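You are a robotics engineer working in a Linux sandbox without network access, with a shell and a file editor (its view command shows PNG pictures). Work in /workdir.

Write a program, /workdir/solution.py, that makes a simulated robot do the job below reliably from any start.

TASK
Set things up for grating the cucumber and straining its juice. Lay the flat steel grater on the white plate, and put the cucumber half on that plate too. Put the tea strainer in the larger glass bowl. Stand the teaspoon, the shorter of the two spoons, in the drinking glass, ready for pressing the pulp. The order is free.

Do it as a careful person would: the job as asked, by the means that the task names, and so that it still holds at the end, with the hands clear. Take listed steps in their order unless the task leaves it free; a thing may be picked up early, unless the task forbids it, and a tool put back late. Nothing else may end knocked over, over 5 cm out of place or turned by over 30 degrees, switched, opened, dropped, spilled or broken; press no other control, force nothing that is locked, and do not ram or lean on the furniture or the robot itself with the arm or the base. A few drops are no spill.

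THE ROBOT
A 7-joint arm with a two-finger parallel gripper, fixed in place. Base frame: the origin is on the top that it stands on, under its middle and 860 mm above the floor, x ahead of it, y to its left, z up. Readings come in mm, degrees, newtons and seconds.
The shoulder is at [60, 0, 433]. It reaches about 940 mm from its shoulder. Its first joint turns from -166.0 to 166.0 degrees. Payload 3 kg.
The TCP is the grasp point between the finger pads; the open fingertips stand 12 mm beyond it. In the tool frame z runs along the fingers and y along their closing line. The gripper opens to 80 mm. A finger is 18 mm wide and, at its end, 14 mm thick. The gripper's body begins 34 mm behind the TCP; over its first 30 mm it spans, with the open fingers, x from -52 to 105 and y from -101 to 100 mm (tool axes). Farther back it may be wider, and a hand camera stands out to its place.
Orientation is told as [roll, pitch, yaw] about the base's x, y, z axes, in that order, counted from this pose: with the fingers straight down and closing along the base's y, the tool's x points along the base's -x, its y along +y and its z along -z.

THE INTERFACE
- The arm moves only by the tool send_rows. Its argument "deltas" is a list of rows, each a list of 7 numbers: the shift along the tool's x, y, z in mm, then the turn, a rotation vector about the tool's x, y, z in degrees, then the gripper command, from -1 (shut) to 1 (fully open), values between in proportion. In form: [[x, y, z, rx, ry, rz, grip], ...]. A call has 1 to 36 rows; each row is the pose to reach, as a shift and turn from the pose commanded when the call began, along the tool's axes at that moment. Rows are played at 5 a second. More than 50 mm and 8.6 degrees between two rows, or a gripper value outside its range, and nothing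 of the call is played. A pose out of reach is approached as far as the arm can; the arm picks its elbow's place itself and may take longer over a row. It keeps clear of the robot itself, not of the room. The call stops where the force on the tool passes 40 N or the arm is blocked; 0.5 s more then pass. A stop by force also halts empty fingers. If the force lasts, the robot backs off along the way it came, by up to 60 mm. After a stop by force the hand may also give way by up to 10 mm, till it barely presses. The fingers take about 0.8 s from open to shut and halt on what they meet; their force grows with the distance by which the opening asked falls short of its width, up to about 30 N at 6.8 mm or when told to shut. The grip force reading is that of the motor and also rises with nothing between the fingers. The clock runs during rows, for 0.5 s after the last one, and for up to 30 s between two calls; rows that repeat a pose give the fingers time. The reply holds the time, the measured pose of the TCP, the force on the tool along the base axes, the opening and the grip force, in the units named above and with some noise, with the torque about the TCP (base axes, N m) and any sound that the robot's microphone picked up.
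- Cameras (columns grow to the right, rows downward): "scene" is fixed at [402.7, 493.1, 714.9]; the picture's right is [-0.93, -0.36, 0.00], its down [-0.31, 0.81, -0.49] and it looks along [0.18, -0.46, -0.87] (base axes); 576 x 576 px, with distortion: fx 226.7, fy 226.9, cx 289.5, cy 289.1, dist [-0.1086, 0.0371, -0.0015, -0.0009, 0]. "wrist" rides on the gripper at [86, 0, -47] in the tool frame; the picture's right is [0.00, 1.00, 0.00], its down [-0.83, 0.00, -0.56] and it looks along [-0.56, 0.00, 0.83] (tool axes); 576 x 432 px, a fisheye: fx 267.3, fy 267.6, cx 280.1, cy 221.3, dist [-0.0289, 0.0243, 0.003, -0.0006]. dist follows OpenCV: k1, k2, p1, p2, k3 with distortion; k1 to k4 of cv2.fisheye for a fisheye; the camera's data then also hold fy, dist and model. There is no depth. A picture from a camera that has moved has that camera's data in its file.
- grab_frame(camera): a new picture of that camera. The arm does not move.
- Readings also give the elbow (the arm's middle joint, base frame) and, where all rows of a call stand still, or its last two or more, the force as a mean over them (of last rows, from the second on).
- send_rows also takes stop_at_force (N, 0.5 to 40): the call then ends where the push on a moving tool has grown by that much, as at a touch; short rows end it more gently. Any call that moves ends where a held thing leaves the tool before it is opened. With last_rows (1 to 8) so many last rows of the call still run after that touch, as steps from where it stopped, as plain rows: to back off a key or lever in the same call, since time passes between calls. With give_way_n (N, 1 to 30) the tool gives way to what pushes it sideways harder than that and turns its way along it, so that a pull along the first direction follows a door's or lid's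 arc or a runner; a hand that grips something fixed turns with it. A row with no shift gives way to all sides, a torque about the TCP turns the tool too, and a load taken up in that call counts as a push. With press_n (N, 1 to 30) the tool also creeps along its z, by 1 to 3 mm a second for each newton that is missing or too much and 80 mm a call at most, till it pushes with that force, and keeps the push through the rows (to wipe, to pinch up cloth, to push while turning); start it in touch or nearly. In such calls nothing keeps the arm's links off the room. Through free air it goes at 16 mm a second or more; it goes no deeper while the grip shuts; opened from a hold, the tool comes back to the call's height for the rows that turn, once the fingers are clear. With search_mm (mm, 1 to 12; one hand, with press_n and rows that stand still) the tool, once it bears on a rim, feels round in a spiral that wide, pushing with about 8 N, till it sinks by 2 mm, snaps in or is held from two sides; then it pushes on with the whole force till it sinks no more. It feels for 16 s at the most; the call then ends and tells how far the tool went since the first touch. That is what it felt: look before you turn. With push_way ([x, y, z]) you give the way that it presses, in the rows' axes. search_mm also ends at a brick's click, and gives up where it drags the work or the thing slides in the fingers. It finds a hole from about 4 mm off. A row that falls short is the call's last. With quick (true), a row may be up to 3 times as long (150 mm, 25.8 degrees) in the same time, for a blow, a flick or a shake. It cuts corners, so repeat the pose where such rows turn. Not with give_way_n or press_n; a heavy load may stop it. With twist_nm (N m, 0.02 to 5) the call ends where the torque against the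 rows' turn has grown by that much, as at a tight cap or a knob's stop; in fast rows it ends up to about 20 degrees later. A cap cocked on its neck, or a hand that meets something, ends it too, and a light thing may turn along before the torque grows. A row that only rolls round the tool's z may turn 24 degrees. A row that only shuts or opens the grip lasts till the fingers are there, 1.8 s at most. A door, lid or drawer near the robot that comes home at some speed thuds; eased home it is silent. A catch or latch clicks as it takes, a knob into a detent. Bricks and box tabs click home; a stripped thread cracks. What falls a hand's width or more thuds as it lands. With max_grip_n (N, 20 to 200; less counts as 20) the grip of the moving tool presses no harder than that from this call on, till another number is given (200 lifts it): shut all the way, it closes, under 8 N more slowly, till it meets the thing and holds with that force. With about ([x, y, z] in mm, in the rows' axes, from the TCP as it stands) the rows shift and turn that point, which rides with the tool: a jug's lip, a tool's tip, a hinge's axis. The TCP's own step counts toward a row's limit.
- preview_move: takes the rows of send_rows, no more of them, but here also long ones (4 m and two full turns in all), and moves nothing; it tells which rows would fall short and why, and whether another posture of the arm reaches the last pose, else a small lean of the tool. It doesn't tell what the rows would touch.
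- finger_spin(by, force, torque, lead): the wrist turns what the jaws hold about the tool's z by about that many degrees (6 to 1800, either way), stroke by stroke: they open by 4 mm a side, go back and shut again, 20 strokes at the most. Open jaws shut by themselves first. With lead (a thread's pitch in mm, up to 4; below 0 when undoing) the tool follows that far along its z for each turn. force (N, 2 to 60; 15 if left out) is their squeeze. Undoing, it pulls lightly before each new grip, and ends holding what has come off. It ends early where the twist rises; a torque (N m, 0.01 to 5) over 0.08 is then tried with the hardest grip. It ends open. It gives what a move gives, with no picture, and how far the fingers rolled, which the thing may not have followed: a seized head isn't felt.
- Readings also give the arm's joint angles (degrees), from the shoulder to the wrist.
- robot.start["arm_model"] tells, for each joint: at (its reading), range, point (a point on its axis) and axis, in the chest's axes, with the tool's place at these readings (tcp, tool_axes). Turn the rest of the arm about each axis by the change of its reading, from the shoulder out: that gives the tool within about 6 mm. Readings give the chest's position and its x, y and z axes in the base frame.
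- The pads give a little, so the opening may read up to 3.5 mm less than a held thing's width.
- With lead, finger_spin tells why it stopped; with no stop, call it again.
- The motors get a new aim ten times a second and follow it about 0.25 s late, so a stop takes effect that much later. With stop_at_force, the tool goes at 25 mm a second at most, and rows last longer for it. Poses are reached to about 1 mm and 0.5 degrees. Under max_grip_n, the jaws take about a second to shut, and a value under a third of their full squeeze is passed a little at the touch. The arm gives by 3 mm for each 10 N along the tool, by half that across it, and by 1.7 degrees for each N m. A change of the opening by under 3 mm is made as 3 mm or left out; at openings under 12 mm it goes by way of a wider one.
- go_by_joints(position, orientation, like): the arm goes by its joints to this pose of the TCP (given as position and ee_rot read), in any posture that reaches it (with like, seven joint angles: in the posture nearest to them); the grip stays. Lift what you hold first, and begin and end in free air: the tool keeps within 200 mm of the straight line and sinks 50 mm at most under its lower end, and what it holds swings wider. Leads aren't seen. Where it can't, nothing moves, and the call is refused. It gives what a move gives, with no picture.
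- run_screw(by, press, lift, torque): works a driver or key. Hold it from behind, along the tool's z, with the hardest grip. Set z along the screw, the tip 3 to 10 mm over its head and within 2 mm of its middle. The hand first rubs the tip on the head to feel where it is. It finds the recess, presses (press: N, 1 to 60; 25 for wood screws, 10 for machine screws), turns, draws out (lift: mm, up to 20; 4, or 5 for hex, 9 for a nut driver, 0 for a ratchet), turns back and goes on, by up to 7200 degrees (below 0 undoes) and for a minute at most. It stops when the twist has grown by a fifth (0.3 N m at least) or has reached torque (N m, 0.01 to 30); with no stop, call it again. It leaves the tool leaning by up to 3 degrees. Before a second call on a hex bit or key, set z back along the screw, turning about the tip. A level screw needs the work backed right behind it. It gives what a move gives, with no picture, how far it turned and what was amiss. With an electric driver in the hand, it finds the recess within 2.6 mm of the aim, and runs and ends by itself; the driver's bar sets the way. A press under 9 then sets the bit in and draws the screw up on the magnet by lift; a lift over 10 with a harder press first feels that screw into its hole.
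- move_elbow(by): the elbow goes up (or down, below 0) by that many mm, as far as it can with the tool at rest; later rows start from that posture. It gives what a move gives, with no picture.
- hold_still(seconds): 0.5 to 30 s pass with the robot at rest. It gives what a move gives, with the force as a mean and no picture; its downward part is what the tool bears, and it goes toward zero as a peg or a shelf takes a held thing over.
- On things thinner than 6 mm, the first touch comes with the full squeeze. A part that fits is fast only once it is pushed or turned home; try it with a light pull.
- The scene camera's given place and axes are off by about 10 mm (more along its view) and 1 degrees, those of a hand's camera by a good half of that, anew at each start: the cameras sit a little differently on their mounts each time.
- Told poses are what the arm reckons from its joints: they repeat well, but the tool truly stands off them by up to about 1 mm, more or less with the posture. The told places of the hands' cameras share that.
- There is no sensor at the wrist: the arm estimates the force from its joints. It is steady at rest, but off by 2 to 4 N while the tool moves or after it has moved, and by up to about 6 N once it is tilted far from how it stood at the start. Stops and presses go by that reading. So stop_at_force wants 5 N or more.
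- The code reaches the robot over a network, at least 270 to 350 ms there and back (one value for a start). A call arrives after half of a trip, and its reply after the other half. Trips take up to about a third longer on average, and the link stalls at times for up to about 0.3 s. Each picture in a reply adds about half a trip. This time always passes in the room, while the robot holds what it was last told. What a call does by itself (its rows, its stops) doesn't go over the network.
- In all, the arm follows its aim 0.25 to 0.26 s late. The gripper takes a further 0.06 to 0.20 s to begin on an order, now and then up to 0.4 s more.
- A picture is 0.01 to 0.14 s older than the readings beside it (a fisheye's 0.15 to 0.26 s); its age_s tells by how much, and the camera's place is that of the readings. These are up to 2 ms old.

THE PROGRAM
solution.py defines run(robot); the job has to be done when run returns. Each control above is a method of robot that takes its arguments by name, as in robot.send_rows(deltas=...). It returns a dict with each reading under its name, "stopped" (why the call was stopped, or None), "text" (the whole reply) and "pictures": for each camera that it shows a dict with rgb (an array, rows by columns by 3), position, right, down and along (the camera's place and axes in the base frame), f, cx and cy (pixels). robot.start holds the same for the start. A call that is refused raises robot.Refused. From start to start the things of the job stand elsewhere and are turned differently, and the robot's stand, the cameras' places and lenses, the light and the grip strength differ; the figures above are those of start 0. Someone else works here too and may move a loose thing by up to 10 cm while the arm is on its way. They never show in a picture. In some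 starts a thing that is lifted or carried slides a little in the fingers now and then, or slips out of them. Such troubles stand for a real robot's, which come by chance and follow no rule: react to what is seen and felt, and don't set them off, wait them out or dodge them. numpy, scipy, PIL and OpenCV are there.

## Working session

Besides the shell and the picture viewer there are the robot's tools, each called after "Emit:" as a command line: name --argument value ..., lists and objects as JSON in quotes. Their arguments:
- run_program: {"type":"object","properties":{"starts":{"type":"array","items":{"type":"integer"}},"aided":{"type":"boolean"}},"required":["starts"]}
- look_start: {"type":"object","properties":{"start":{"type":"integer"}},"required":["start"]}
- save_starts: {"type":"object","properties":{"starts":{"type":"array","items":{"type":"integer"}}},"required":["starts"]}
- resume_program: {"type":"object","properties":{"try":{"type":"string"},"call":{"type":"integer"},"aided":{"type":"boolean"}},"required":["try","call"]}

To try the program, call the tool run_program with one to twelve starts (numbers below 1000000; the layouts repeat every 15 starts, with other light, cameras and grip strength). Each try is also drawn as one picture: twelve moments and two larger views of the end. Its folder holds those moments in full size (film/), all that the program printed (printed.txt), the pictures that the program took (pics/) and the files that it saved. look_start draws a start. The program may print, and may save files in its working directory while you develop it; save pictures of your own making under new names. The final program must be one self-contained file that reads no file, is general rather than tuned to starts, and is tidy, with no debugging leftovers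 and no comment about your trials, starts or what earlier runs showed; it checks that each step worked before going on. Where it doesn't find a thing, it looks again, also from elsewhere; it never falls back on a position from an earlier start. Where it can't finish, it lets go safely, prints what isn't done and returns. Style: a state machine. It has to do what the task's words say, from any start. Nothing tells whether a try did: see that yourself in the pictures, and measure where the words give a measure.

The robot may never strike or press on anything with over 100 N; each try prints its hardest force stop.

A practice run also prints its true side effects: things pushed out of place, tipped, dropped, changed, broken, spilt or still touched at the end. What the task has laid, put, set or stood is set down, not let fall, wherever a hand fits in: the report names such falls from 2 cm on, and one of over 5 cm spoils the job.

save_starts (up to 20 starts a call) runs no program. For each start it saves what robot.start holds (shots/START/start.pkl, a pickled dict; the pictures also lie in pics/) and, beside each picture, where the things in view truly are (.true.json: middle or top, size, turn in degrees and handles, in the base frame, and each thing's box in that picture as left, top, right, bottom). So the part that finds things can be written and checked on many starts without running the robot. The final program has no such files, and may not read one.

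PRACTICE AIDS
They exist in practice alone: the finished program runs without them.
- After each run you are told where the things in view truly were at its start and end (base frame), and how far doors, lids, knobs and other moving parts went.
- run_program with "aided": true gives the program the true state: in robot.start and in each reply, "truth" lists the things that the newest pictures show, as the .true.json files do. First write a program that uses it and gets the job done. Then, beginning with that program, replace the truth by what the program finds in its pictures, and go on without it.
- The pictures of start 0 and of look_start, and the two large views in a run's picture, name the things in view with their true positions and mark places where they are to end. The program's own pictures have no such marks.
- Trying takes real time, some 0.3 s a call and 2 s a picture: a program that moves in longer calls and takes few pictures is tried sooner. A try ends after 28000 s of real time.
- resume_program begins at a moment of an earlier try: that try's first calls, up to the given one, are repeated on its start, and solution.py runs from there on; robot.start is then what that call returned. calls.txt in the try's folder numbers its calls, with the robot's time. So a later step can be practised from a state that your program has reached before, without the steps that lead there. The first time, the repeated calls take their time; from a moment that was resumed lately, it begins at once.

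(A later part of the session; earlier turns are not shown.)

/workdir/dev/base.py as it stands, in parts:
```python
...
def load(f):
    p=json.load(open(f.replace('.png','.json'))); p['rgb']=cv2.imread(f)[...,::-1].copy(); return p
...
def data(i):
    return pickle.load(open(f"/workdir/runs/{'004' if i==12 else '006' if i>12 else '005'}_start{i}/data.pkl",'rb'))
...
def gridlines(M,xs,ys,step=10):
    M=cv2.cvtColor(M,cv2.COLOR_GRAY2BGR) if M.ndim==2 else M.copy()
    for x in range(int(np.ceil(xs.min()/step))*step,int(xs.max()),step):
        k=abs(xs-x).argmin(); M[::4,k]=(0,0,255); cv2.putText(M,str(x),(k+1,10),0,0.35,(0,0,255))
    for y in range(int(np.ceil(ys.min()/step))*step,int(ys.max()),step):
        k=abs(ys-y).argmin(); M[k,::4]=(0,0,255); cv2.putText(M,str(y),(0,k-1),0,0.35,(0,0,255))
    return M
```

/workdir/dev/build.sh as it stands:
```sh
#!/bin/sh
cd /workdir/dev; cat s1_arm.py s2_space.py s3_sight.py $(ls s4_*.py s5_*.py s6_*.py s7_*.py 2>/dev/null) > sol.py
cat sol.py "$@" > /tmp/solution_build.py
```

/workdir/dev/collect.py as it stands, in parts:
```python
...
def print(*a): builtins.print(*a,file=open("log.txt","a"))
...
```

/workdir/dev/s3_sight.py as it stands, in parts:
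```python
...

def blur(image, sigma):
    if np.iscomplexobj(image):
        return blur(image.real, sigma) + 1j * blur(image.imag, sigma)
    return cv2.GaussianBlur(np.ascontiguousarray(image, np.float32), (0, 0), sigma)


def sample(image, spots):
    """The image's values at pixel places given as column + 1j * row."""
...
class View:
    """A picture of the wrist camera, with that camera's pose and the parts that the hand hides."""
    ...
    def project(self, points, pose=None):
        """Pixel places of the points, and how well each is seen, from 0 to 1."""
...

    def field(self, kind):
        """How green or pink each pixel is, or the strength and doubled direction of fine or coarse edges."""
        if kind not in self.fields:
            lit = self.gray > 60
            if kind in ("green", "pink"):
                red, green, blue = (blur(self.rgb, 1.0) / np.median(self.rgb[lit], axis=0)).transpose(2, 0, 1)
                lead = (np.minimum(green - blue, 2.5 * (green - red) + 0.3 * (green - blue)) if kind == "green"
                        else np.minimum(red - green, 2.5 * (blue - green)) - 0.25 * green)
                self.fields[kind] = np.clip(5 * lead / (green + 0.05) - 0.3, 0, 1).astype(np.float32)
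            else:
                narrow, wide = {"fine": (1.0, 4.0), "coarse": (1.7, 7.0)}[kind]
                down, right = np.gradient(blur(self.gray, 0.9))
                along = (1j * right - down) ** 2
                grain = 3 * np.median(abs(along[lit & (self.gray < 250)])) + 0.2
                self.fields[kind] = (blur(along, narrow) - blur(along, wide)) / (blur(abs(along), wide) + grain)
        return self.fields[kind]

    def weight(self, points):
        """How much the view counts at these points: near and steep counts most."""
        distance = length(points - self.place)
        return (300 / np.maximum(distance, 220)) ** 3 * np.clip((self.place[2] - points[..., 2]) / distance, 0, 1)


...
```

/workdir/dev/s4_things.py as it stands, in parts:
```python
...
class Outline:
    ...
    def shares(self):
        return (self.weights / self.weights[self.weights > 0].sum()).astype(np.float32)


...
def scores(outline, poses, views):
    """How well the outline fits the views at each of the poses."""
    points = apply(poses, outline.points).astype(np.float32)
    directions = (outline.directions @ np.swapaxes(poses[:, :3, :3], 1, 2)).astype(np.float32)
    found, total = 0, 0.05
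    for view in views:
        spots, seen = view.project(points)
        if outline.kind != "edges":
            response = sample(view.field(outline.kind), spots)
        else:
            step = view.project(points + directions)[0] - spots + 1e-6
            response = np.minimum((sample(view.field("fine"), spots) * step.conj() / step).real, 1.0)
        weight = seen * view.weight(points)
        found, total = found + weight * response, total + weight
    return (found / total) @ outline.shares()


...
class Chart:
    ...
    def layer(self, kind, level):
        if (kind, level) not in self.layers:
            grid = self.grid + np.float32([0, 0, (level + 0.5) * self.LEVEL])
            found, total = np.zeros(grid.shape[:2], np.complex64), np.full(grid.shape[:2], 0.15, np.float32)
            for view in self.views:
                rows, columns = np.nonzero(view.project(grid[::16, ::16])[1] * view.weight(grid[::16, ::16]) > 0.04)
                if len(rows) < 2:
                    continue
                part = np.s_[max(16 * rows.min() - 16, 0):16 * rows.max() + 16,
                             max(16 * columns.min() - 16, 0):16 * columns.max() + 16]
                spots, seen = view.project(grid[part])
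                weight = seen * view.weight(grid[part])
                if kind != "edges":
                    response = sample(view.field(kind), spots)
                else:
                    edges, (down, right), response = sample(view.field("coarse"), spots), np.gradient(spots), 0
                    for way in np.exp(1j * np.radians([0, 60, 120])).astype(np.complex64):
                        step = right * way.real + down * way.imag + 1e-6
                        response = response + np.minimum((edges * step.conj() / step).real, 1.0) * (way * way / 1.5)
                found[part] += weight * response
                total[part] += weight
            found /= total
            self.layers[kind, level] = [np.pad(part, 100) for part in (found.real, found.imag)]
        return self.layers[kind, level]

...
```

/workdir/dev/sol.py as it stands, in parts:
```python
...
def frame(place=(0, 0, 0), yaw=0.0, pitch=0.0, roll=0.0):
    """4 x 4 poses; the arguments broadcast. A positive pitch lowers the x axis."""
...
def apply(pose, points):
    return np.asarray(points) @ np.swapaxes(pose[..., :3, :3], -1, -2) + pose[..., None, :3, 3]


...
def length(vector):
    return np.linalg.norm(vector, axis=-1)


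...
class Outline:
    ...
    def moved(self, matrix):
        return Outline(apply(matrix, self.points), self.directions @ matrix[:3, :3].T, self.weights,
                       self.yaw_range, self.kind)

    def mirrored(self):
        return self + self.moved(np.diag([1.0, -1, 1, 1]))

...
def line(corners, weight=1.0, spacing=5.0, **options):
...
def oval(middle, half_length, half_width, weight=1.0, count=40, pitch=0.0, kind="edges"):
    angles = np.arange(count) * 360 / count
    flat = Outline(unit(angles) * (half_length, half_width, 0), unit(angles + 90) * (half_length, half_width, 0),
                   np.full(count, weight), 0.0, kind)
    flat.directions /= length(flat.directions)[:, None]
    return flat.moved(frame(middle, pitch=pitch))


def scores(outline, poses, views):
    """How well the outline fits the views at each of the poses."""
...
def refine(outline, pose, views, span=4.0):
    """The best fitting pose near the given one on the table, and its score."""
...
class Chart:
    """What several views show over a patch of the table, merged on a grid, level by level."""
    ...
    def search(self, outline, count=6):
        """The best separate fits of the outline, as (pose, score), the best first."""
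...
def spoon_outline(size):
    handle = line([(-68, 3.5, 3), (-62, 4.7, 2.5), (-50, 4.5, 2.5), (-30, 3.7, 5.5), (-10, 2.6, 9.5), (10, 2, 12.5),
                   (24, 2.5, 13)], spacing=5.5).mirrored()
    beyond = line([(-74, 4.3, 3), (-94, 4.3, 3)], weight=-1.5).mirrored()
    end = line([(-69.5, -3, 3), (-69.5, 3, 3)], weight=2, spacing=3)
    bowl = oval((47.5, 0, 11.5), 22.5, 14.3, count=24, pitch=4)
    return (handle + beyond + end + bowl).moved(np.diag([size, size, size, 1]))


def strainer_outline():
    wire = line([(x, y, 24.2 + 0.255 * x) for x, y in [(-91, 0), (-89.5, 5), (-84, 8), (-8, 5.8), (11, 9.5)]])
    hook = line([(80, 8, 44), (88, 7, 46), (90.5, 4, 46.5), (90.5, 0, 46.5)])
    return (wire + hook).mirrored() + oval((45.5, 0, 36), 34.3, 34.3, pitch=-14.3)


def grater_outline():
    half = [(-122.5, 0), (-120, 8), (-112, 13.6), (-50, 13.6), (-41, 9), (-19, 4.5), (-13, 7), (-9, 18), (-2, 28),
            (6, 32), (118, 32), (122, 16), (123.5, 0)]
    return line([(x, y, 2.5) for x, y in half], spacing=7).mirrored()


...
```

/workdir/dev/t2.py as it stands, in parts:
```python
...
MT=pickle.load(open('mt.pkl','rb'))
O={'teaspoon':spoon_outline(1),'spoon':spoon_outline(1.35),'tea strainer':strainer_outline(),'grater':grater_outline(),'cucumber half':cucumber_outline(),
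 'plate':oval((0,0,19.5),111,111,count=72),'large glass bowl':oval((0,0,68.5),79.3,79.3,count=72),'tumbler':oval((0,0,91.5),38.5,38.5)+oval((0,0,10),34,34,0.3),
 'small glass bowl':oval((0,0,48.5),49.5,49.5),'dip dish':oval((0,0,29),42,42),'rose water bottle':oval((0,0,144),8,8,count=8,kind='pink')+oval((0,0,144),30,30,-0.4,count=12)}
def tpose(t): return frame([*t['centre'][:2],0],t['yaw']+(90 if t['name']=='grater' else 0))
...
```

```bash
cd /workdir/dev; sed -i 's/mt.pkl/mt2.pkl/' t2.py; export OMP_NUM_THREADS=1; (python t2.py 0 1 2 3 4 5 6 7 > /tmp/o1 2>&1 & python t2.py 8 9 10 11 12 13 14 > /tmp/o2 2>&1; wait); cat /tmp/o1 /tmp/o2
```

```text
0 teaspoo 0.43/0.32 e1,1 | spoon 0.41/0.36 e1,1 | tea str 0.44/0.26 e2,1 | grater 0.64/0.38 e1,1 | cucumbe 0.93/0.66 e2,1 | plate 0.82/0.17 e1 | large g 0.22/0.16 e1 | tumbler 0.63/0.18 e3 | small g 0.42/0.25 e0 | dip dis 0.55/0.26 e5 | rose wa 0.45/0.43 e7 18
1 teaspoo 0.61/0.36 e2,0 | spoon 0.50/0.36 e2,0 | tea str 0.48/0.43 e0,2 | grater 0.57/0.41 e4,1 | cucumbe 0.94/0.00 e3,0 | plate 0.73/0.13 e2 | large g 0.44/0.17 e1 | tumbler 0.63/0.28 e2 | small g 0.56/0.20 e1 | dip dis 0.62/0.27 e4 | rose wa 0.42/0.30 e6 18
2 teaspoo 0.61/0.43 e3,0 | spoon 0.43/0.34 e2,0 | tea str 0.51/0.43 e1,0 | grater 0.65/0.41 e1,1 | cucumbe 0.94/0.00 e2,7 | plate 0.75/0.14 e2 | large g 0.60/0.14 e0 | tumbler 0.68/0.23 e1 | small g 0.50/0.22 e1 | dip dis 0.62/0.26 e3 | rose wa 0.43/0.44 e15!! 18
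3 teaspoo 0.67/0.33 e0,0 | spoon 0.45/0.37 e1,0 | tea str 0.66/0.31 e1,1 | grater 0.67/0.46 e0,1 | cucumbe 0.93/0.00 e2,3 | plate 0.82/0.16 e2 | large g 0.46/0.19 e0 | tumbler 0.72/0.19 e2 | small g 0.59/0.17 e1 | dip dis 0.70/0.30 e2 | rose wa 0.64/0.62 e7 17
4 teaspoo 0.66/0.32 e1,0 | spoon 0.52/0.37 e1,0 | tea str 0.63/0.44 e2,0 | grater 0.68/0.45 e1,1 | cucumbe 0.94/0.00 e5,3 | plate 0.77/0.11 e1 | large g 0.48/0.17 e1 | tumbler 0.71/0.22 e2 | small g 0.58/0.28 e0 | dip dis 0.62/0.27 e2 | rose wa 0.57/0.48 e10 18
5 teaspoo 0.67/0.42 e1,0 | spoon 0.43/0.39 e1,0 | tea str 0.64/0.41 e2,0 | grater 0.68/0.44 e3,2 | cucumbe 0.90/0.00 e2,4 | plate 0.75/0.14 e1 | large g 0.50/0.20 e2 | tumbler 0.67/0.28 e3 | small g 0.68/0.20 e0 | dip dis 0.73/0.34 e2 | rose wa 0.67/0.00 e3 17
6 teaspoo 0.59/0.30 e2,0 | spoon 0.49/0.34 e2,0 | tea str 0.60/0.43 e3,0 | grater 0.59/0.39 e3,0 | cucumbe 0.92/0.00 e7,177 | plate 0.79/0.17 e1 | large g 0.28/0.15 e2 | tumbler 0.74/0.27 e1 | small g 0.53/0.14 e1 | dip dis 0.62/0.24 e4 | rose wa 0.35/0.34 e11 18
7 teaspoo 0.46/0.35 e3,0 | spoon 0.34/0.33 e3,1 | tea str 0.59/0.27 e1,1 | grater 0.59/0.42 e4,0 | cucumbe 0.95/0.00 e2,2 | plate 0.74/0.16 e3 | large g 0.41/0.14 e1 | tumbler 0.63/0.22 e4 | small g 0.50/0.21 e2 | dip dis 0.69/0.26 e4 | rose wa 0.55/0.48 e5 17
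8 teaspoo 0.53/0.37 e0,0 | spoon 0.45/0.38 e1,0 | tea str 0.65/0.30 e1,1 | grater 0.62/0.38 e0,1 | cucumbe 0.94/0.00 e4,1 | plate 0.77/0.17 e2 | large g 0.48/0.23 e1 | tumbler 0.65/0.22 e2 | small g 0.66/0.23 e0 | dip dis 0.60/0.39 e7 | rose wa 0.52/0.43 e6 17
9 teaspoo 0.70/0.29 e1,1 | spoon 0.45/0.37 e1,0 | tea str 0.69/0.38 e1,1 | grater 0.71/0.45 e1,1 | cucumbe 0.93/0.00 e5,174 | plate 0.80/0.15 e1 | large g 0.32/0.20 e3 | tumbler 0.70/0.22 e3 | small g 0.51/0.30 e1 | dip dis 0.62/0.27 e4 | rose wa 0.00/0.73 e12!! 18
10 teaspoo 0.46/0.36 e1,1 | spoon 0.36/0.36 e51,11!! | tea str 0.37/0.36 e2,0 | grater 0.41/0.31 e5,2 | cucumbe 0.93/0.00 e5,6 | plate 0.73/0.14 e2 | large g 0.35/0.16 e1 | tumbler 0.67/0.33 e2 | small g 0.46/0.23 e1 | dip dis 0.61/0.25 e2 | rose wa 0.62/0.00 e5 19
11 teaspoo 0.58/0.35 e1,0 | spoon 0.40/0.31 e1,0 | tea str 0.59/0.44 e2,0 | grater 0.50/0.31 e4,2 | cucumbe 0.96/0.00 e8,174 | plate 0.84/0.20 e0 | large g 0.29/0.34 e513!! | tumbler 0.66/0.21 e2 | small g 0.49/0.18 e0 | dip dis 0.69/0.28 e2 | rose wa 0.74/0.00 e6 18
12 teaspoo 0.44/0.34 e2,0 | spoon 0.46/0.35 e2,0 | tea str 0.59/0.43 e3,0 | grater 0.58/0.33 e3,0 | cucumbe 0.95/0.00 e6,0 | plate 0.75/0.21 e1 | large g 0.40/0.35 e2 | tumbler 0.59/0.20 e0 | small g 0.53/0.24 e0 | dip dis 0.70/0.24 e2 | rose wa 0.27/0.28 e12!! 20
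13 teaspoo 0.70/0.28 e2,0 | spoon 0.41/0.38 e2,0 | tea str 0.50/0.43 e1,0 | grater 0.62/0.35 e1,0 | cucumbe 0.94/0.00 e6,6 | plate 0.68/0.16 e2 | large g 0.36/0.15 e2 | tumbler 0.67/0.22 e1 | small g 0.46/0.16 e1 | dip dis 0.65/0.32 e2 | rose wa 0.68/0.59 e8 17
14 teaspoo 0.65/0.29 e1,0 | spoon 0.44/0.35 e1,1 | tea str 0.51/0.44 e2,0 | grater 0.67/0.43 e1,1 | cucumbe 0.95/0.91 e3,7 | plate 0.76/0.18 e1 | large g 0.57/0.18 e1 | tumbler 0.65/0.24 e2 | small g 0.48/0.17 e0 | dip dis 0.53/0.38 e5 | rose wa 0.52/0.47 e8 17
```

```bash
cd /workdir/dev && cat > t4.py <<'E'
from t2 import *
N=['teaspoon','spoon','tea strainer','grater','large glass bowl','tumbler','plate','small glass bowl']
out=[]
for i in map(int,sys.argv[2:]):
    D=base.data(i); m,T=MT[i]; S=[s for s in D['shots'] if s['tag'] in('ring','survey')]; V=[View(s['pic'],s['pose'],s['width'],m) for s in S]
    TT={t['name']:t for s in S for t in s['truth']}
    C=Chart(V,T@frame([-30,0,0]),(620,420))
    for n in N:
        for p,s in C.search(O[n],8):
            near=min((length(np.array(t['centre'][:2])-p[:2,3]),k) for k,t in TT.items() if 'centre' in t and t['centre'][2]<200)
            out.append(dict(i=i,n=n,pose=p,score=s,d=length(p[:2,3]-TT[n]['centre'][:2]),near=near,shots=[k for k,s in enumerate(D['shots']) if s['tag'] in('ring','survey')],kind='survey'))
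    for k,s in enumerate(D['shots']):
        if s['tag'] in N:
            n=s['tag']; TT.update({t['name']:t for t in s['truth']}); v=View(s['pic'],s['pose'],s['width'],m)
            C=Chart([v],frame(np.array(TT[n]['centre'])*[1,1,0]),(130,130))
            for p,sc in C.search(O[n],6):
                near=min((length(np.array(t['centre'][:2])-p[:2,3]),k) for k,t in TT.items() if 'centre' in t and t['centre'][2]<200)
                out.append(dict(i=i,n=n,pose=p,score=sc,d=length(p[:2,3]-TT[n]['centre'][:2]),near=near,shots=[k],kind='close'))
pickle.dump(out,open(sys.argv[1],'wb'))
E
export OMP_NUM_THREADS=1; (python t4.py /tmp/c1.pkl 0 1 2 3 4 5 6 7 > /tmp/o1 2>&1 & python t4.py /tmp/c2.pkl 8 9 10 11 12 13 14 > /tmp/o2 2>&1; wait); cat /tmp/o1 /tmp/o2
cat > t5.py <<'E'
from t2 import *
C=pickle.load(open('/tmp/c1.pkl','rb'))+pickle.load(open('/tmp/c2.pkl','rb'))
for kind in('survey','close'):
  for n in dict.fromkeys(c['n'] for c in C):
    L=[c for c in C if c['n']==n and c['kind']==kind]
    if not L: continue
    G={}
    for c in L:
        k=(c['i'],c['shots'][0]); G.setdefault(k,(0,0))
        if c['d']<8: G[k]=max(G[k],(round(c['score'],2),round(c['d'],1)))
    B=sorted([c for c in L if c['d']>15],key=lambda c:-c['score'])[:6]
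    print(kind,n,'good',sorted((v[0],k) for k,v in G.items())[:4],'maxerr',max(v[1] for v in G.values()),'bad',[(round(c['score'],2),c['i'],c['near'][1][:8],int(c['near'][0])) for c in B])
E
python t5.py | sed 's/np.float64//g'
```

```text
survey teaspoon good [(0.43, (0, 0)), (0.44, (12, 0)), (0.46, (7, 0)), (0.46, (10, 0))] maxerr 3.4 bad [(0.42, 5, 'teaspoon', 96), (0.41, 2, 'small gl', 127), (0.4, 2, 'small gl', 129), (0.4, 13, 'spoon', 14), (0.39, 2, 'small gl', 127), (0.38, 5, 'tea stra', 198)]
survey spoon good [(0.34, (7, 0)), (0.36, (10, 0)), (0.4, (11, 0)), (0.41, (0, 0))] maxerr 3.2 bad [(0.42, 8, 'mask bru', 25), (0.39, 5, 'mask bru', 13), (0.38, 13, 'mask bru', 15), (0.38, 8, 'mask bru', 30), (0.37, 3, 'mask bru', 14), (0.37, 4, 'tumbler', 117)]
survey tea strainer good [(0.37, (10, 0)), (0.44, (0, 0)), (0.48, (1, 0)), (0.5, (13, 0))] maxerr 2.9 bad [(0.44, 14, 'dip dish', 110), (0.44, 4, 'dip dish', 112), (0.44, 11, 'dip dish', 110), (0.43, 13, 'dip dish', 109), (0.43, 1, 'dip dish', 111), (0.43, 1, 'dip dish', 111)]
survey grater good [(0.41, (10, 0)), (0.5, (11, 0)), (0.57, (1, 0)), (0.58, (12, 0))] maxerr 4.5 bad [(0.46, 3, 'grater', 115), (0.45, 4, 'grater', 113), (0.45, 9, 'spoon', 96), (0.45, 4, 'grater', 113), (0.45, 9, 'spoon', 97), (0.44, 4, 'grater', 114)]
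survey large glass bowl good [(0.22, (0, 0)), (0.28, (6, 0)), (0.29, (11, 0)), (0.32, (9, 0))] maxerr 2.8 bad [(0.35, 12, 'tea stra', 185), (0.34, 11, 'sponge', 224), (0.34, 12, 'tea stra', 185), (0.25, 12, 'tea stra', 131), (0.23, 8, 'tea stra', 119), (0.22, 8, 'tea stra', 126)]
survey tumbler good [(0.59, (12, 0)), (0.63, (0, 0)), (0.63, (1, 0)), (0.63, (7, 0))] maxerr 4.1 bad [(0.34, 13, 'tea stra', 285), (0.33, 10, 'gram flo', 8), (0.31, 10, 'gram flo', 7), (0.29, 4, 'sponge', 356), (0.28, 1, 'gram flo', 8), (0.28, 5, 'sponge', 73)]
survey plate good [(0.68, (13, 0)), (0.73, (1, 0)), (0.73, (10, 0)), (0.74, (7, 0))] maxerr 2.8 bad [(0.21, 12, 'tea stra', 255), (0.2, 11, 'sponge', 162), (0.18, 14, 'cucumber', 91), (0.18, 14, 'cucumber', 91), (0.17, 12, 'spoon', 95), (0.17, 6, 'spoon', 97)]
survey small glass bowl good [(0.42, (0, 0)), (0.46, (10, 0)), (0.46, (13, 0)), (0.48, (14, 0))] maxerr 1.6 bad [(0.3, 9, 'small gl', 216), (0.28, 4, 'sponge', 257), (0.28, 9, 'small gl', 213), (0.26, 4, 'sponge', 260), (0.26, 14, 'tea stra', 229), (0.25, 4, 'honey ja', 52)]
close teaspoon good [(0, (4, 20)), (0.32, (1, 20)), (0.32, (14, 21)), (0.34, (0, 20))] maxerr 3.6 bad [(0.56, 6, 'spoon', 10), (0.55, 6, 'spoon', 32), (0.55, 8, 'spoon', 36), (0.52, 13, 'spoon', 8), (0.51, 8, 'spoon', 33), (0.49, 13, 'spoon', 30)]
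close tea strainer good [(0.39, (1, 28)), (0.5, (0, 27)), (0.51, (12, 29)), (0.52, (1, 27))] maxerr 4.1 bad [(0.46, 5, 'tea stra', 111), (0.41, 8, 'tea stra', 78), (0.38, 6, 'tea stra', 65), (0.38, 13, 'tea stra', 65), (0.38, 13, 'tea stra', 74), (0.38, 13, 'tea stra', 67)]
close grater good [(0.4, (5, 24)), (0.42, (11, 24)), (0.45, (2, 23)), (0.45, (7, 23))] maxerr 4.7 bad [(0.5, 0, 'grater', 112), (0.45, 1, 'grater', 20), (0.45, 7, 'grater', 111), (0.45, 10, 'grater', 114), (0.44, 6, 'grater', 18), (0.44, 3, 'grater', 114)]
close large glass bowl good [(0.3, (11, 13)), (0.34, (0, 12)), (0.36, (11, 14)), (0.39, (0, 13))] maxerr 2.5 bad [(0.16, 8, 'large gl', 99), (0.15, 5, 'large gl', 107), (0.15, 8, 'large gl', 98), (0.15, 3, 'large gl', 99), (0.14, 0, 'large gl', 81), (0.14, 1, 'large gl', 82)]
close tumbler good [(0.54, (1, 17)), (0.58, (0, 17)), (0.6, (7, 18)), (0.61, (10, 18))] maxerr 3.5 bad [(0.32, 7, 'brown su', 9), (0.27, 14, 'tumbler', 74), (0.26, 11, 'brown su', 67), (0.25, 14, 'gram flo', 11), (0.25, 2, 'gram flo', 80), (0.25, 7, 'brown su', 11)]
close plate good [(0.63, (14, 16)), (0.66, (14, 17)), (0.67, (2, 16)), (0.69, (0, 15))] maxerr 4.7 bad [(0.14, 9, 'plate', 128), (0.14, 3, 'tumbler', 111), (0.13, 2, 'tumbler', 76), (0.12, 9, 'plate', 118), (0.12, 10, 'small gl', 92), (0.12, 11, 'plate', 117)]
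```

```bash
cd /workdir/dev && python - <<'E'
s=open('s3_sight.py').read()
a=s.index('    def field(self'); b=s.index("    def weight(self")
s=s[:a]+'''    def field(self, kind, distance):
        """A map of the picture, at a scale that suits things so far away.

        "green" and "pink" tell how much a pixel has that colour, "busy" how much sharp detail lies round it,
        and "edges" the strength and doubled direction of the edge through it.
        """
        scale = 2 ** (np.clip(np.round(2 * np.log2(350 / distance)), 0, 4) / 2)
        if (kind, scale) not in self.fields:
            lit = self.gray > 60
            if kind == "edges":
                down, right = np.gradient(blur(self.gray, 0.9 * scale ** PAR['g']))
                along = (1j * right - down) ** 2
                grain = 3 * np.median(abs(along[lit & (self.gray < 250)])) + PAR['e']
                result = (blur(along, scale) - blur(along, 4 * scale)) / (blur(abs(along), 4 * scale) + grain)
            elif kind == "busy":
                detail = blur(abs(blur(self.gray, 0.9) - blur(self.gray, 2.0)), 1.2 * scale)
                result = np.clip((detail - 1.5 * np.median(detail[lit])) / PAR['b'], 0, 1)
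            else:
                red, green, blue = (blur(self.rgb, 1.0) / np.median(self.rgb[lit], axis=0)).transpose(2, 0, 1)
                lead = (np.minimum(green - blue, 2.5 * (green - red) + 0.3 * (green - blue)) if kind == "green"
                        else np.minimum(red - green, 2.5 * (blue - green)) - 0.25 * green)
                result = np.clip(5 * lead / (green + 0.05) - 0.3, 0, 1)
            self.fields[kind, scale] = result.astype(np.complex64 if kind == "edges" else np.float32)
        return self.fields[kind, scale]

'''+s[b:]
s=s.replace("def blur(","PAR=dict(g=0.5,e=0.2,b=3.0,clip=1.0,clip2=1.0)\ndef blur(",1)
open('s3_sight.py','w').write(s)
s=open('s4_things.py').read()
s=s.replace('''        if outline.kind != "edges":
            response = sample(view.field(outline.kind), spots)
        else:
            step = view.project(points + directions)[0] - spots + 1e-6
            response = np.minimum((sample(view.field("fine"), spots) * step.conj() / step).real, 1.0)
''','''        response = sample(view.field(outline.kind, length(points.mean((0, 1)) - view.place)), spots)
        if outline.kind == "edges":
            step = view.project(points + directions)[0] - spots + 1e-6
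            response = np.minimum((response * step.conj() / step).real, PAR['clip'])
''').replace("return (found / total) @ outline.shares()","return np.minimum(found / total,PAR['clip2']) @ outline.shares()").replace('''                if kind != "edges":
                    response = sample(view.field(kind), spots)
                else:
                    edges, (down, right), response = sample(view.field("coarse"), spots), np.gradient(spots), 0
''','''                response = sample(view.field(kind, 0.7 * max(view.place[2] - grid[0, 0, 2], 50)), spots)
                if kind == "edges":
                    edges, (down, right), response = response, np.gradient(spots), 0
''')
open('s4_things.py','w').write(s)
E
./build.sh; cat > t6.py <<'E'
# mean response maps in the thing's frame
from t2 import *
def rmap(n,xs,ys,zf,kind):
    P=np.stack(np.broadcast_arrays(xs[None],ys[:,None],zf(xs)[None]),-1); A=0;N=0
    for i in range(15):
        D=base.data(i); m,T=MT[i]
        for s in D['shots']:
            if s['tag']!=n: continue
            t=[t for t in s['truth'] if t['name']==n]
            if not t: continue
            v=View(s['pic'],s['pose'],s['width'],m); p=tpose(t[0]); W=apply(p,P).astype(np.float32); sp,seen=v.project(W); f=sample(v.field(kind,length(p[:3,3]-v.place)),sp)
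            if kind=='edges':
                d,r=np.gradient(sp); f=np.stack([(f*r.conj()/r).real,(f*d.conj()/d).real,(f*(r+d).conj()/(r+d)).real*0],-1).clip(0,1.3)/1.3
            else: f=np.stack([f]*3,-1)
            A=A+f*seen[...,None]; N=N+seen[...,None]
    M=base.gridlines((A/N*255).astype(np.uint8),xs,ys)
    for q in O[n].points: cv2.circle(M,(int(abs(xs-q[0]).argmin()),int(abs(ys-q[1]).argmin())),2,(0,0,255),-1)
    return M
r=lambda a,b: np.arange(a,b,0.3*np.sign(b-a))
ims=[np.hstack([rmap(n,r(-135,135),r(w,-w),z,k) for k in('edges','busy')]) for n,w,z in [('teaspoon',30,lambda x:np.interp(x,[-50,-30,-10,10,24,70],[2.5,5.5,9.5,12.5,13,10])),('grater',50,lambda x:2.5+0*x),('tea strainer',50,lambda x:24.2+0.255*np.clip(x,-91,91))]]
cv2.imwrite('/tmp/a.png',np.vstack(ims))
E
python t6.py
```

```text
(no output)
```

View /tmp/a.png

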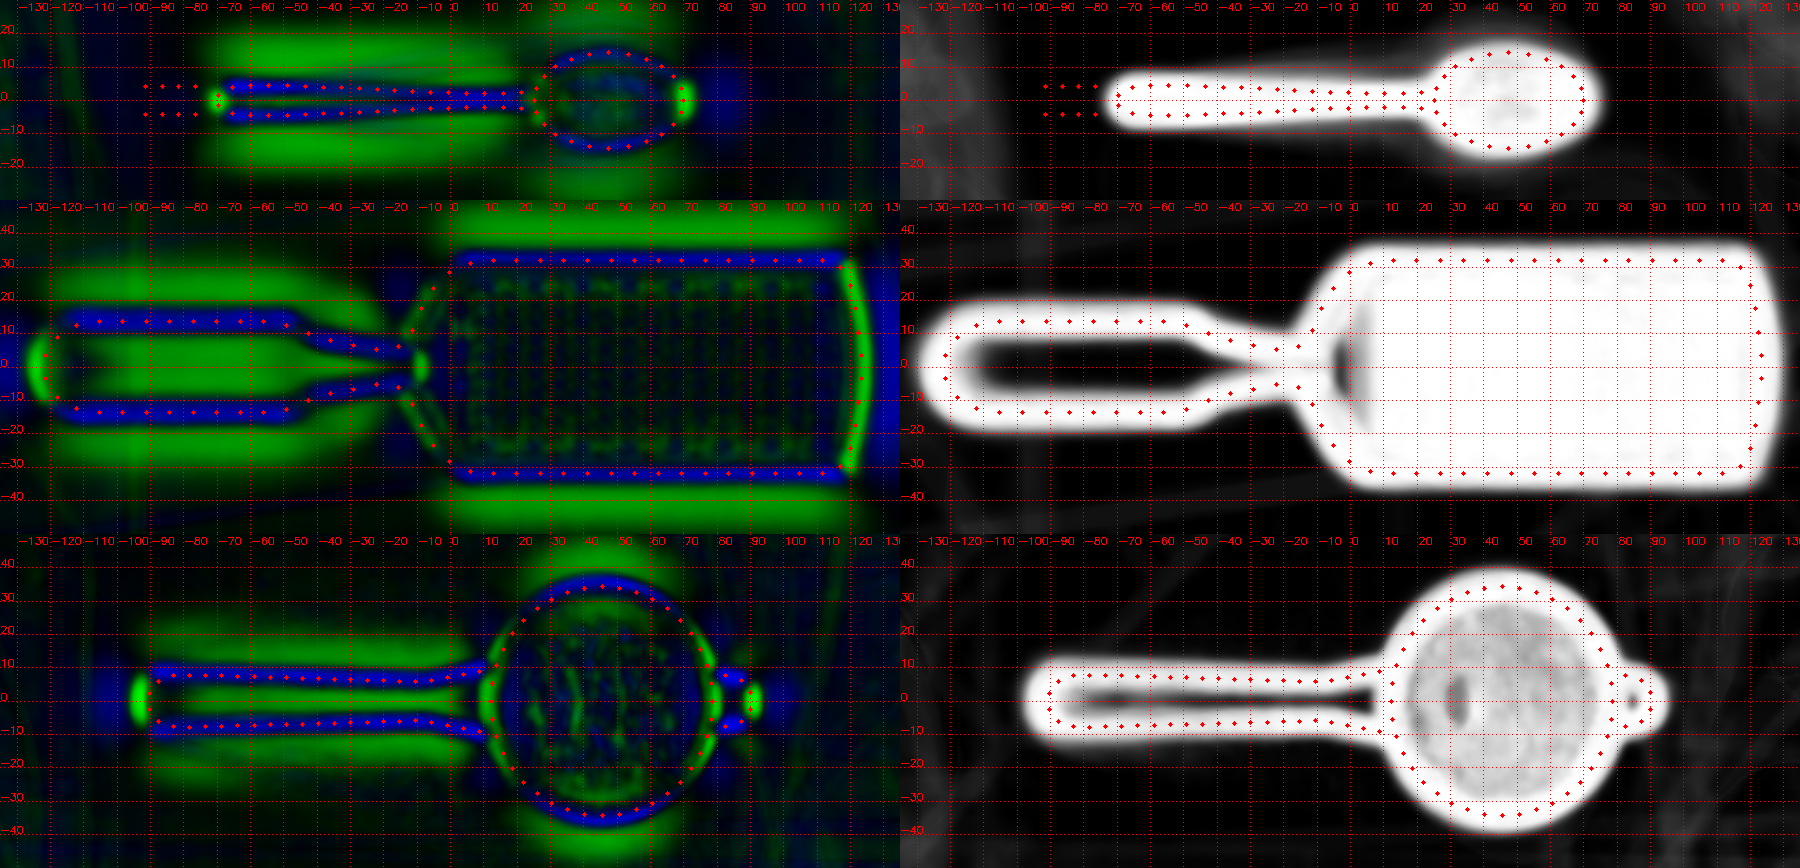

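```bash
cd /workdir/dev && python - <<'E'
s=open('s3_sight.py').read()
s=s.replace("                result = (blur(along, scale) - blur(along, 4 * scale)) / (blur(abs(along), 4 * scale) + grain)\n","""                here, around = blur(abs(along), scale), blur(abs(along), 4 * scale)
                result = blur(along, scale) / (here + 1e-6) * np.maximum(here - PAR['k']*around, 0) / (around + grain)
                if PAR['k']==0: result = (blur(along, scale) - blur(along, 4 * scale)) / (blur(abs(along), 4 * scale) + grain)
""").replace("PAR=dict(","PAR=dict(k=0.8,")
open('s3_sight.py','w').write(s)
s=open('s4_things.py').read()
s+='''

def spoon_body(size):
    inside = line([(-66, 0, 3), (-50, 0, 2.5), (10, 0, 12.5), (66, 0, 11)], kind="busy") + oval((47.5, 0, 11.5), 18, 11, count=12)
    beside = line([(-68, 16, 3), (-50, 16, 2.5), (10, 16, 12.5)], weight=-0.7, spacing=8)
    round_bowl = line([(26, 21, 13), (47, 25, 11.5), (68, 20, 10), (79, 8, 10), (80, 0, 10)], weight=-1.5, spacing=6)
    beyond = line([(-77, 1.5, 3), (-92, 1.5, 3)], weight=-3.0)
    return (inside + (beside + round_bowl + beyond).mirrored()).moved(np.diag([size, size, size, 1]))


def grater_body():
    inside = line([(-110, 13.6, 2.5), (-50, 13.6, 2.5), (-19, 4.5, 2.5), (8, 26, 2.5), (116, 26, 2.5), (116, 9, 2.5), (10, 9, 2.5)],
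                  spacing=12, kind="busy")
    outside = line([(x, y, 2.5) for x, y in [(-137, 0), (-115, 28), (-25, 28), (2, 45), (130, 45), (136, 0)]], -1.0, 12)
    return (inside + outside + line([(-105, 0, 2.5), (-55, 0, 2.5)], -1.0, 12)).mirrored()


def strainer_body():
    def slope(corners):
        return [(x, y, 24.2 + 0.255 * x) for x, y in corners]
    inside = line(slope([(-88, 7), (11, 7), (30, 22), (60, 22), (72, 5), (35, 8)]), spacing=9, kind="busy")
    outside = line(slope([(-104, 0), (-92, 21), (-8, 21), (20, 42), (46, 48), (75, 39), (100, 14)]), -0.8, 9)
    return (inside + outside).mirrored()
'''
s=s.replace('''line([(-122.5, 0)''','''line([(-124, 0)''').replace("half = [(-122.5, 0), (-120, 8), (-112, 13.6), (-50, 13.6), (-41, 9), (-19, 4.5), (-13, 7), (-9, 18), (-2, 28),\n            (6, 32), (118, 32), (122, 16), (123.5, 0)]","half = [(-124, 0), (-121, 8), (-112, 14), (-50, 14), (-41, 9), (-19, 5), (-14, 8), (-10, 18), (-3, 28),\n            (6, 32.5), (117.5, 32.5), (121.5, 16), (123, 0)]")
s=s.replace("[(-91, 0), (-89.5, 5), (-84, 8), (-8, 5.8), (11, 9.5)]","[(-92.5, 0), (-91, 5), (-85, 8.3), (-8, 6.2), (11, 9.5)]").replace("oval((45.5, 0, 36), 34.3, 34.3, pitch=-14.3)","oval((44.3, 0, 35.5), 35, 35, pitch=-14.3)")
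s=s.replace('''    beyond = line([(-74, 4.3, 3), (-94, 4.3, 3)], weight=-1.5).mirrored()
''','').replace("handle + beyond + end + bowl","handle + end + bowl")
open('s4_things.py','w').write(s)
E
./build.sh; cat > t7.py <<'E'
from t2 import *
import sol
C=pickle.load(open('/tmp/c1.pkl','rb'))+pickle.load(open('/tmp/c2.pkl','rb'))
B={'teaspoon':spoon_body(1),'spoon':spoon_body(1.35),'grater':grater_body(),'tea strainer':strainer_body()}
sol.PAR.update(eval(sys.argv[1]))
C=[c for c in C if c['n'] not in('plate','small glass bowl')]
for i in range(15):
    D=base.data(i); V={}
    for c in C:
        if c['i']!=i: continue
        for k in c['shots']:
            if k not in V: s=D['shots'][k]; V[k]=View(s['pic'],s['pose'],s['width'],MT[i][0])
        pl=c['pose'][:3,3]; near=sorted([V[k] for k in c['shots']], key=lambda v: -float(v.weight(pl) * v.project(pl[None])[1][0]))[:5]
        p,e=refine(O[c['n']],c['pose'],near,2.0); c['e']=e; c['b']=float(scores(B[c['n']],p[None],near)[0]) if c['n'] in B else 1
        c['score']=e*max(c['b'],0)
print(sys.argv[1])
for kind in('survey','close'):
  for n in dict.fromkeys(c['n'] for c in C):
    L=[c for c in C if c['n']==n and c['kind']==kind]
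    if not L: continue
    G={}
    for c in L:
        k=(c['i'],c['shots'][0])
        if c['d']<8: G[k]=max(G.get(k,(0,)),(round(c['score'],2),round(c['b'],2),k))
    Bd=sorted([c for c in L if c['d']>15],key=lambda c:-c['score'])[:4]
    print(kind,n,'good',sorted(G.values())[:3],'bad',[(round(c['score'],2),round(c['b'],2),c['i'],c['near'][1][:8],int(c['near'][0])) for c in Bd])
E
export OMP_NUM_THREADS=1; (python t7.py "dict(k=0)" > /tmp/o1 2>&1 & python t7.py "dict(k=0.8)" > /tmp/o2 2>&1; wait); cat /tmp/o1 /tmp/o2
```

```text
dict(k=0)
survey teaspoon good [(0.22, 0.52, (0, 0)), (0.23, 0.52, (12, 0)), (0.26, 0.54, (7, 0))] bad [(0.11, 0.38, 2, 'small gl', 129), (0.1, 0.37, 2, 'small gl', 127), (0.1, 0.37, 2, 'small gl', 127), (0.09, 0.42, 10, 'grater', 128)]
survey spoon good [(0.19, 0.46, (0, 0)), (0.2, 0.53, (10, 0)), (0.23, 0.5, (8, 0))] bad [(0.18, 0.7, 2, 'teaspoon', 24), (0.18, 0.72, 7, 'teaspoon', 19), (0.17, 0.44, 13, 'mask bru', 15), (0.16, 0.43, 3, 'mask bru', 14)]
survey tea strainer good [(0.18, 0.43, (10, 0)), (0.28, 0.63, (0, 0)), (0.36, 0.67, (2, 0))] bad [(0.16, 0.36, 2, 'dip dish', 109), (0.16, 0.36, 2, 'dip dish', 108), (0.14, 0.33, 11, 'dip dish', 110), (0.14, 0.4, 3, 'tea stra', 33)]
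survey grater good [(0.3, 0.74, (10, 0)), (0.38, 0.81, (11, 0)), (0.4, 0.71, (1, 0))] bad [(0.26, 0.63, 7, 'grater', 112), (0.26, 0.57, 3, 'grater', 115), (0.26, 0.64, 2, 'grater', 113), (0.25, 0.64, 2, 'grater', 112)]
survey large glass bowl good [(0.25, 1, (0, 0)), (0.29, 1, (6, 0)), (0.29, 1, (11, 0))] bad [(0.35, 1, 12, 'tea stra', 185), (0.35, 1, 12, 'tea stra', 185), (0.34, 1, 11, 'sponge', 224), (0.32, 1, 12, 'tea stra', 131)]
survey tumbler good [(0.59, 1, (12, 0)), (0.63, 1, (1, 0)), (0.63, 1, (7, 0))] bad [(0.34, 1, 13, 'tea stra', 285), (0.33, 1, 10, 'gram flo', 8), (0.33, 1, 10, 'gram flo', 7), (0.29, 1, 4, 'sponge', 356)]
close teaspoon good [(0.25, 0.52, (6, 21)), (0.31, 0.67, (1, 20)), (0.34, 0.72, (7, 20))] bad [(0.23, 0.6, 9, 'teaspoon', 19), (0.23, 0.6, 9, 'teaspoon', 15), (0.22, 0.6, 13, 'teaspoon', 17), (0.19, 0.49, 0, 'teaspoon', 91)]
close tea strainer good [(0.38, 0.52, (10, 27)), (0.41, 0.63, (1, 28)), (0.48, 0.68, (12, 29))] bad [(0.24, 0.47, 7, 'tea stra', 54), (0.24, 0.47, 4, 'tea stra', 59), (0.24, 0.48, 6, 'tea stra', 22), (0.23, 0.47, 4, 'tea stra', 52)]
close grater good [(0.5, 0.95, (11, 24)), (0.52, 0.91, (5, 24)), (0.53, 0.92, (2, 23))] bad [(0.37, 0.8, 6, 'grater', 15), (0.35, 0.8, 6, 'grater', 16), (0.34, 0.6, 0, 'grater', 112), (0.34, 0.65, 9, 'spoon', 95)]
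close large glass bowl good [(0.28, 1, (11, 13)), (0.38, 1, (10, 12)), (0.44, 1, (0, 12))] bad [(0.21, 1, 12, 'large gl', 90), (0.19, 1, 6, 'large gl', 61), (0.19, 1, 1, 'large gl', 82), (0.18, 1, 4, 'large gl', 49)]
close tumbler good [(0.69, 1, (0, 17)), (0.72, 1, (1, 17)), (0.77, 1, (3, 18))] bad [(0.38, 1, 7, 'brown su', 9), (0.35, 1, 2, 'gram flo', 80), (0.33, 1, 14, 'tumbler', 74), (0.32, 1, 1, 'tumbler', 75)]
dict(k=0.8)
survey teaspoon good [(0.25, 0.52, (0, 0)), (0.28, 0.54, (12, 0)), (0.31, 0.54, (7, 0))] bad [(0.15, 0.39, 2, 'small gl', 129), (0.15, 0.38, 2, 'small gl', 127), (0.14, 0.37, 2, 'small gl', 127), (0.12, 0.43, 10, 'grater', 128)]
survey spoon good [(0.24, 0.46, (0, 0)), (0.27, 0.51, (8, 0)), (0.27, 0.56, (10, 0))] bad [(0.26, 0.73, 7, 'teaspoon', 19), (0.24, 0.7, 2, 'teaspoon', 24), (0.18, 0.44, 13, 'mask bru', 15), (0.17, 0.44, 14, 'mask bru', 15)]
survey tea strainer good [(0.2, 0.43, (10, 0)), (0.3, 0.64, (0, 0)), (0.36, 0.68, (2, 0))] bad [(0.14, 0.35, 2, 'dip dish', 109), (0.14, 0.36, 2, 'dip dish', 108), (0.13, 0.33, 13, 'dip dish', 109), (0.13, 0.43, 3, 'tea stra', 28)]
survey grater good [(0.36, 0.75, (10, 0)), (0.42, 0.72, (1, 0)), (0.43, 0.71, (13, 0))] bad [(0.29, 0.67, 9, 'grater', 19), (0.28, 0.66, 4, 'grater', 18), (0.28, 0.68, 6, 'grater', 16), (0.28, 0.62, 8, 'grater', 17)]
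survey large glass bowl good [(0.34, 1, (0, 0)), (0.35, 1, (6, 0)), (0.38, 1, (9, 0))] bad [(0.36, 1, 12, 'tea stra', 185), (0.36, 1, 12, 'tea stra', 185), (0.34, 1, 11, 'sponge', 224), (0.26, 1, 14, 'tea stra', 237)]
survey tumbler good [(0.69, 1, (1, 0)), (0.69, 1, (12, 0)), (0.71, 1, (7, 0))] bad [(0.35, 1, 10, 'gram flo', 8), (0.35, 1, 10, 'gram flo', 7), (0.34, 1, 5, 'sponge', 73), (0.33, 1, 6, 'gram flo', 7)]
close teaspoon good [(0.29, 0.55, (6, 21)), (0.35, 0.65, (1, 20)), (0.39, 0.72, (7, 20))] bad [(0.27, 0.62, 13, 'teaspoon', 17), (0.26, 0.69, 3, 'teaspoon', 17), (0.24, 0.6, 9, 'teaspoon', 15), (0.23, 0.6, 9, 'teaspoon', 19)]
close tea strainer good [(0.35, 0.5, (10, 27)), (0.42, 0.63, (1, 28)), (0.46, 0.67, (12, 29))] bad [(0.29, 0.66, 8, 'tea stra', 17), (0.21, 0.42, 7, 'tea stra', 28), (0.2, 0.66, 9, 'tea stra', 21), (0.2, 0.47, 3, 'tea stra', 20)]
close grater good [(0.53, 0.95, (11, 24)), (0.56, 0.91, (5, 24)), (0.57, 0.9, (7, 23))] bad [(0.47, 0.84, 0, 'grater', 15), (0.44, 0.83, 7, 'grater', 17), (0.44, 0.8, 6, 'grater', 15), (0.42, 0.81, 6, 'grater', 16)]
close large glass bowl good [(0.34, 1, (11, 13)), (0.46, 1, (0, 12)), (0.48, 1, (10, 12))] bad [(0.3, 1, 4, 'large gl', 49), (0.28, 1, 8, 'large gl', 41), (0.24, 1, 12, 'large gl', 47), (0.24, 1, 7, 'large gl', 21)]
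close tumbler good [(0.78, 1, (14, 19)), (0.81, 1, (0, 17)), (0.81, 1, (10, 18))] bad [(0.4, 1, 7, 'brown su', 9), (0.36, 1, 8, 'brown su', 11), (0.35, 1, 9, 'brown su', 12), (0.35, 1, 9, 'brown su', 10)]
```

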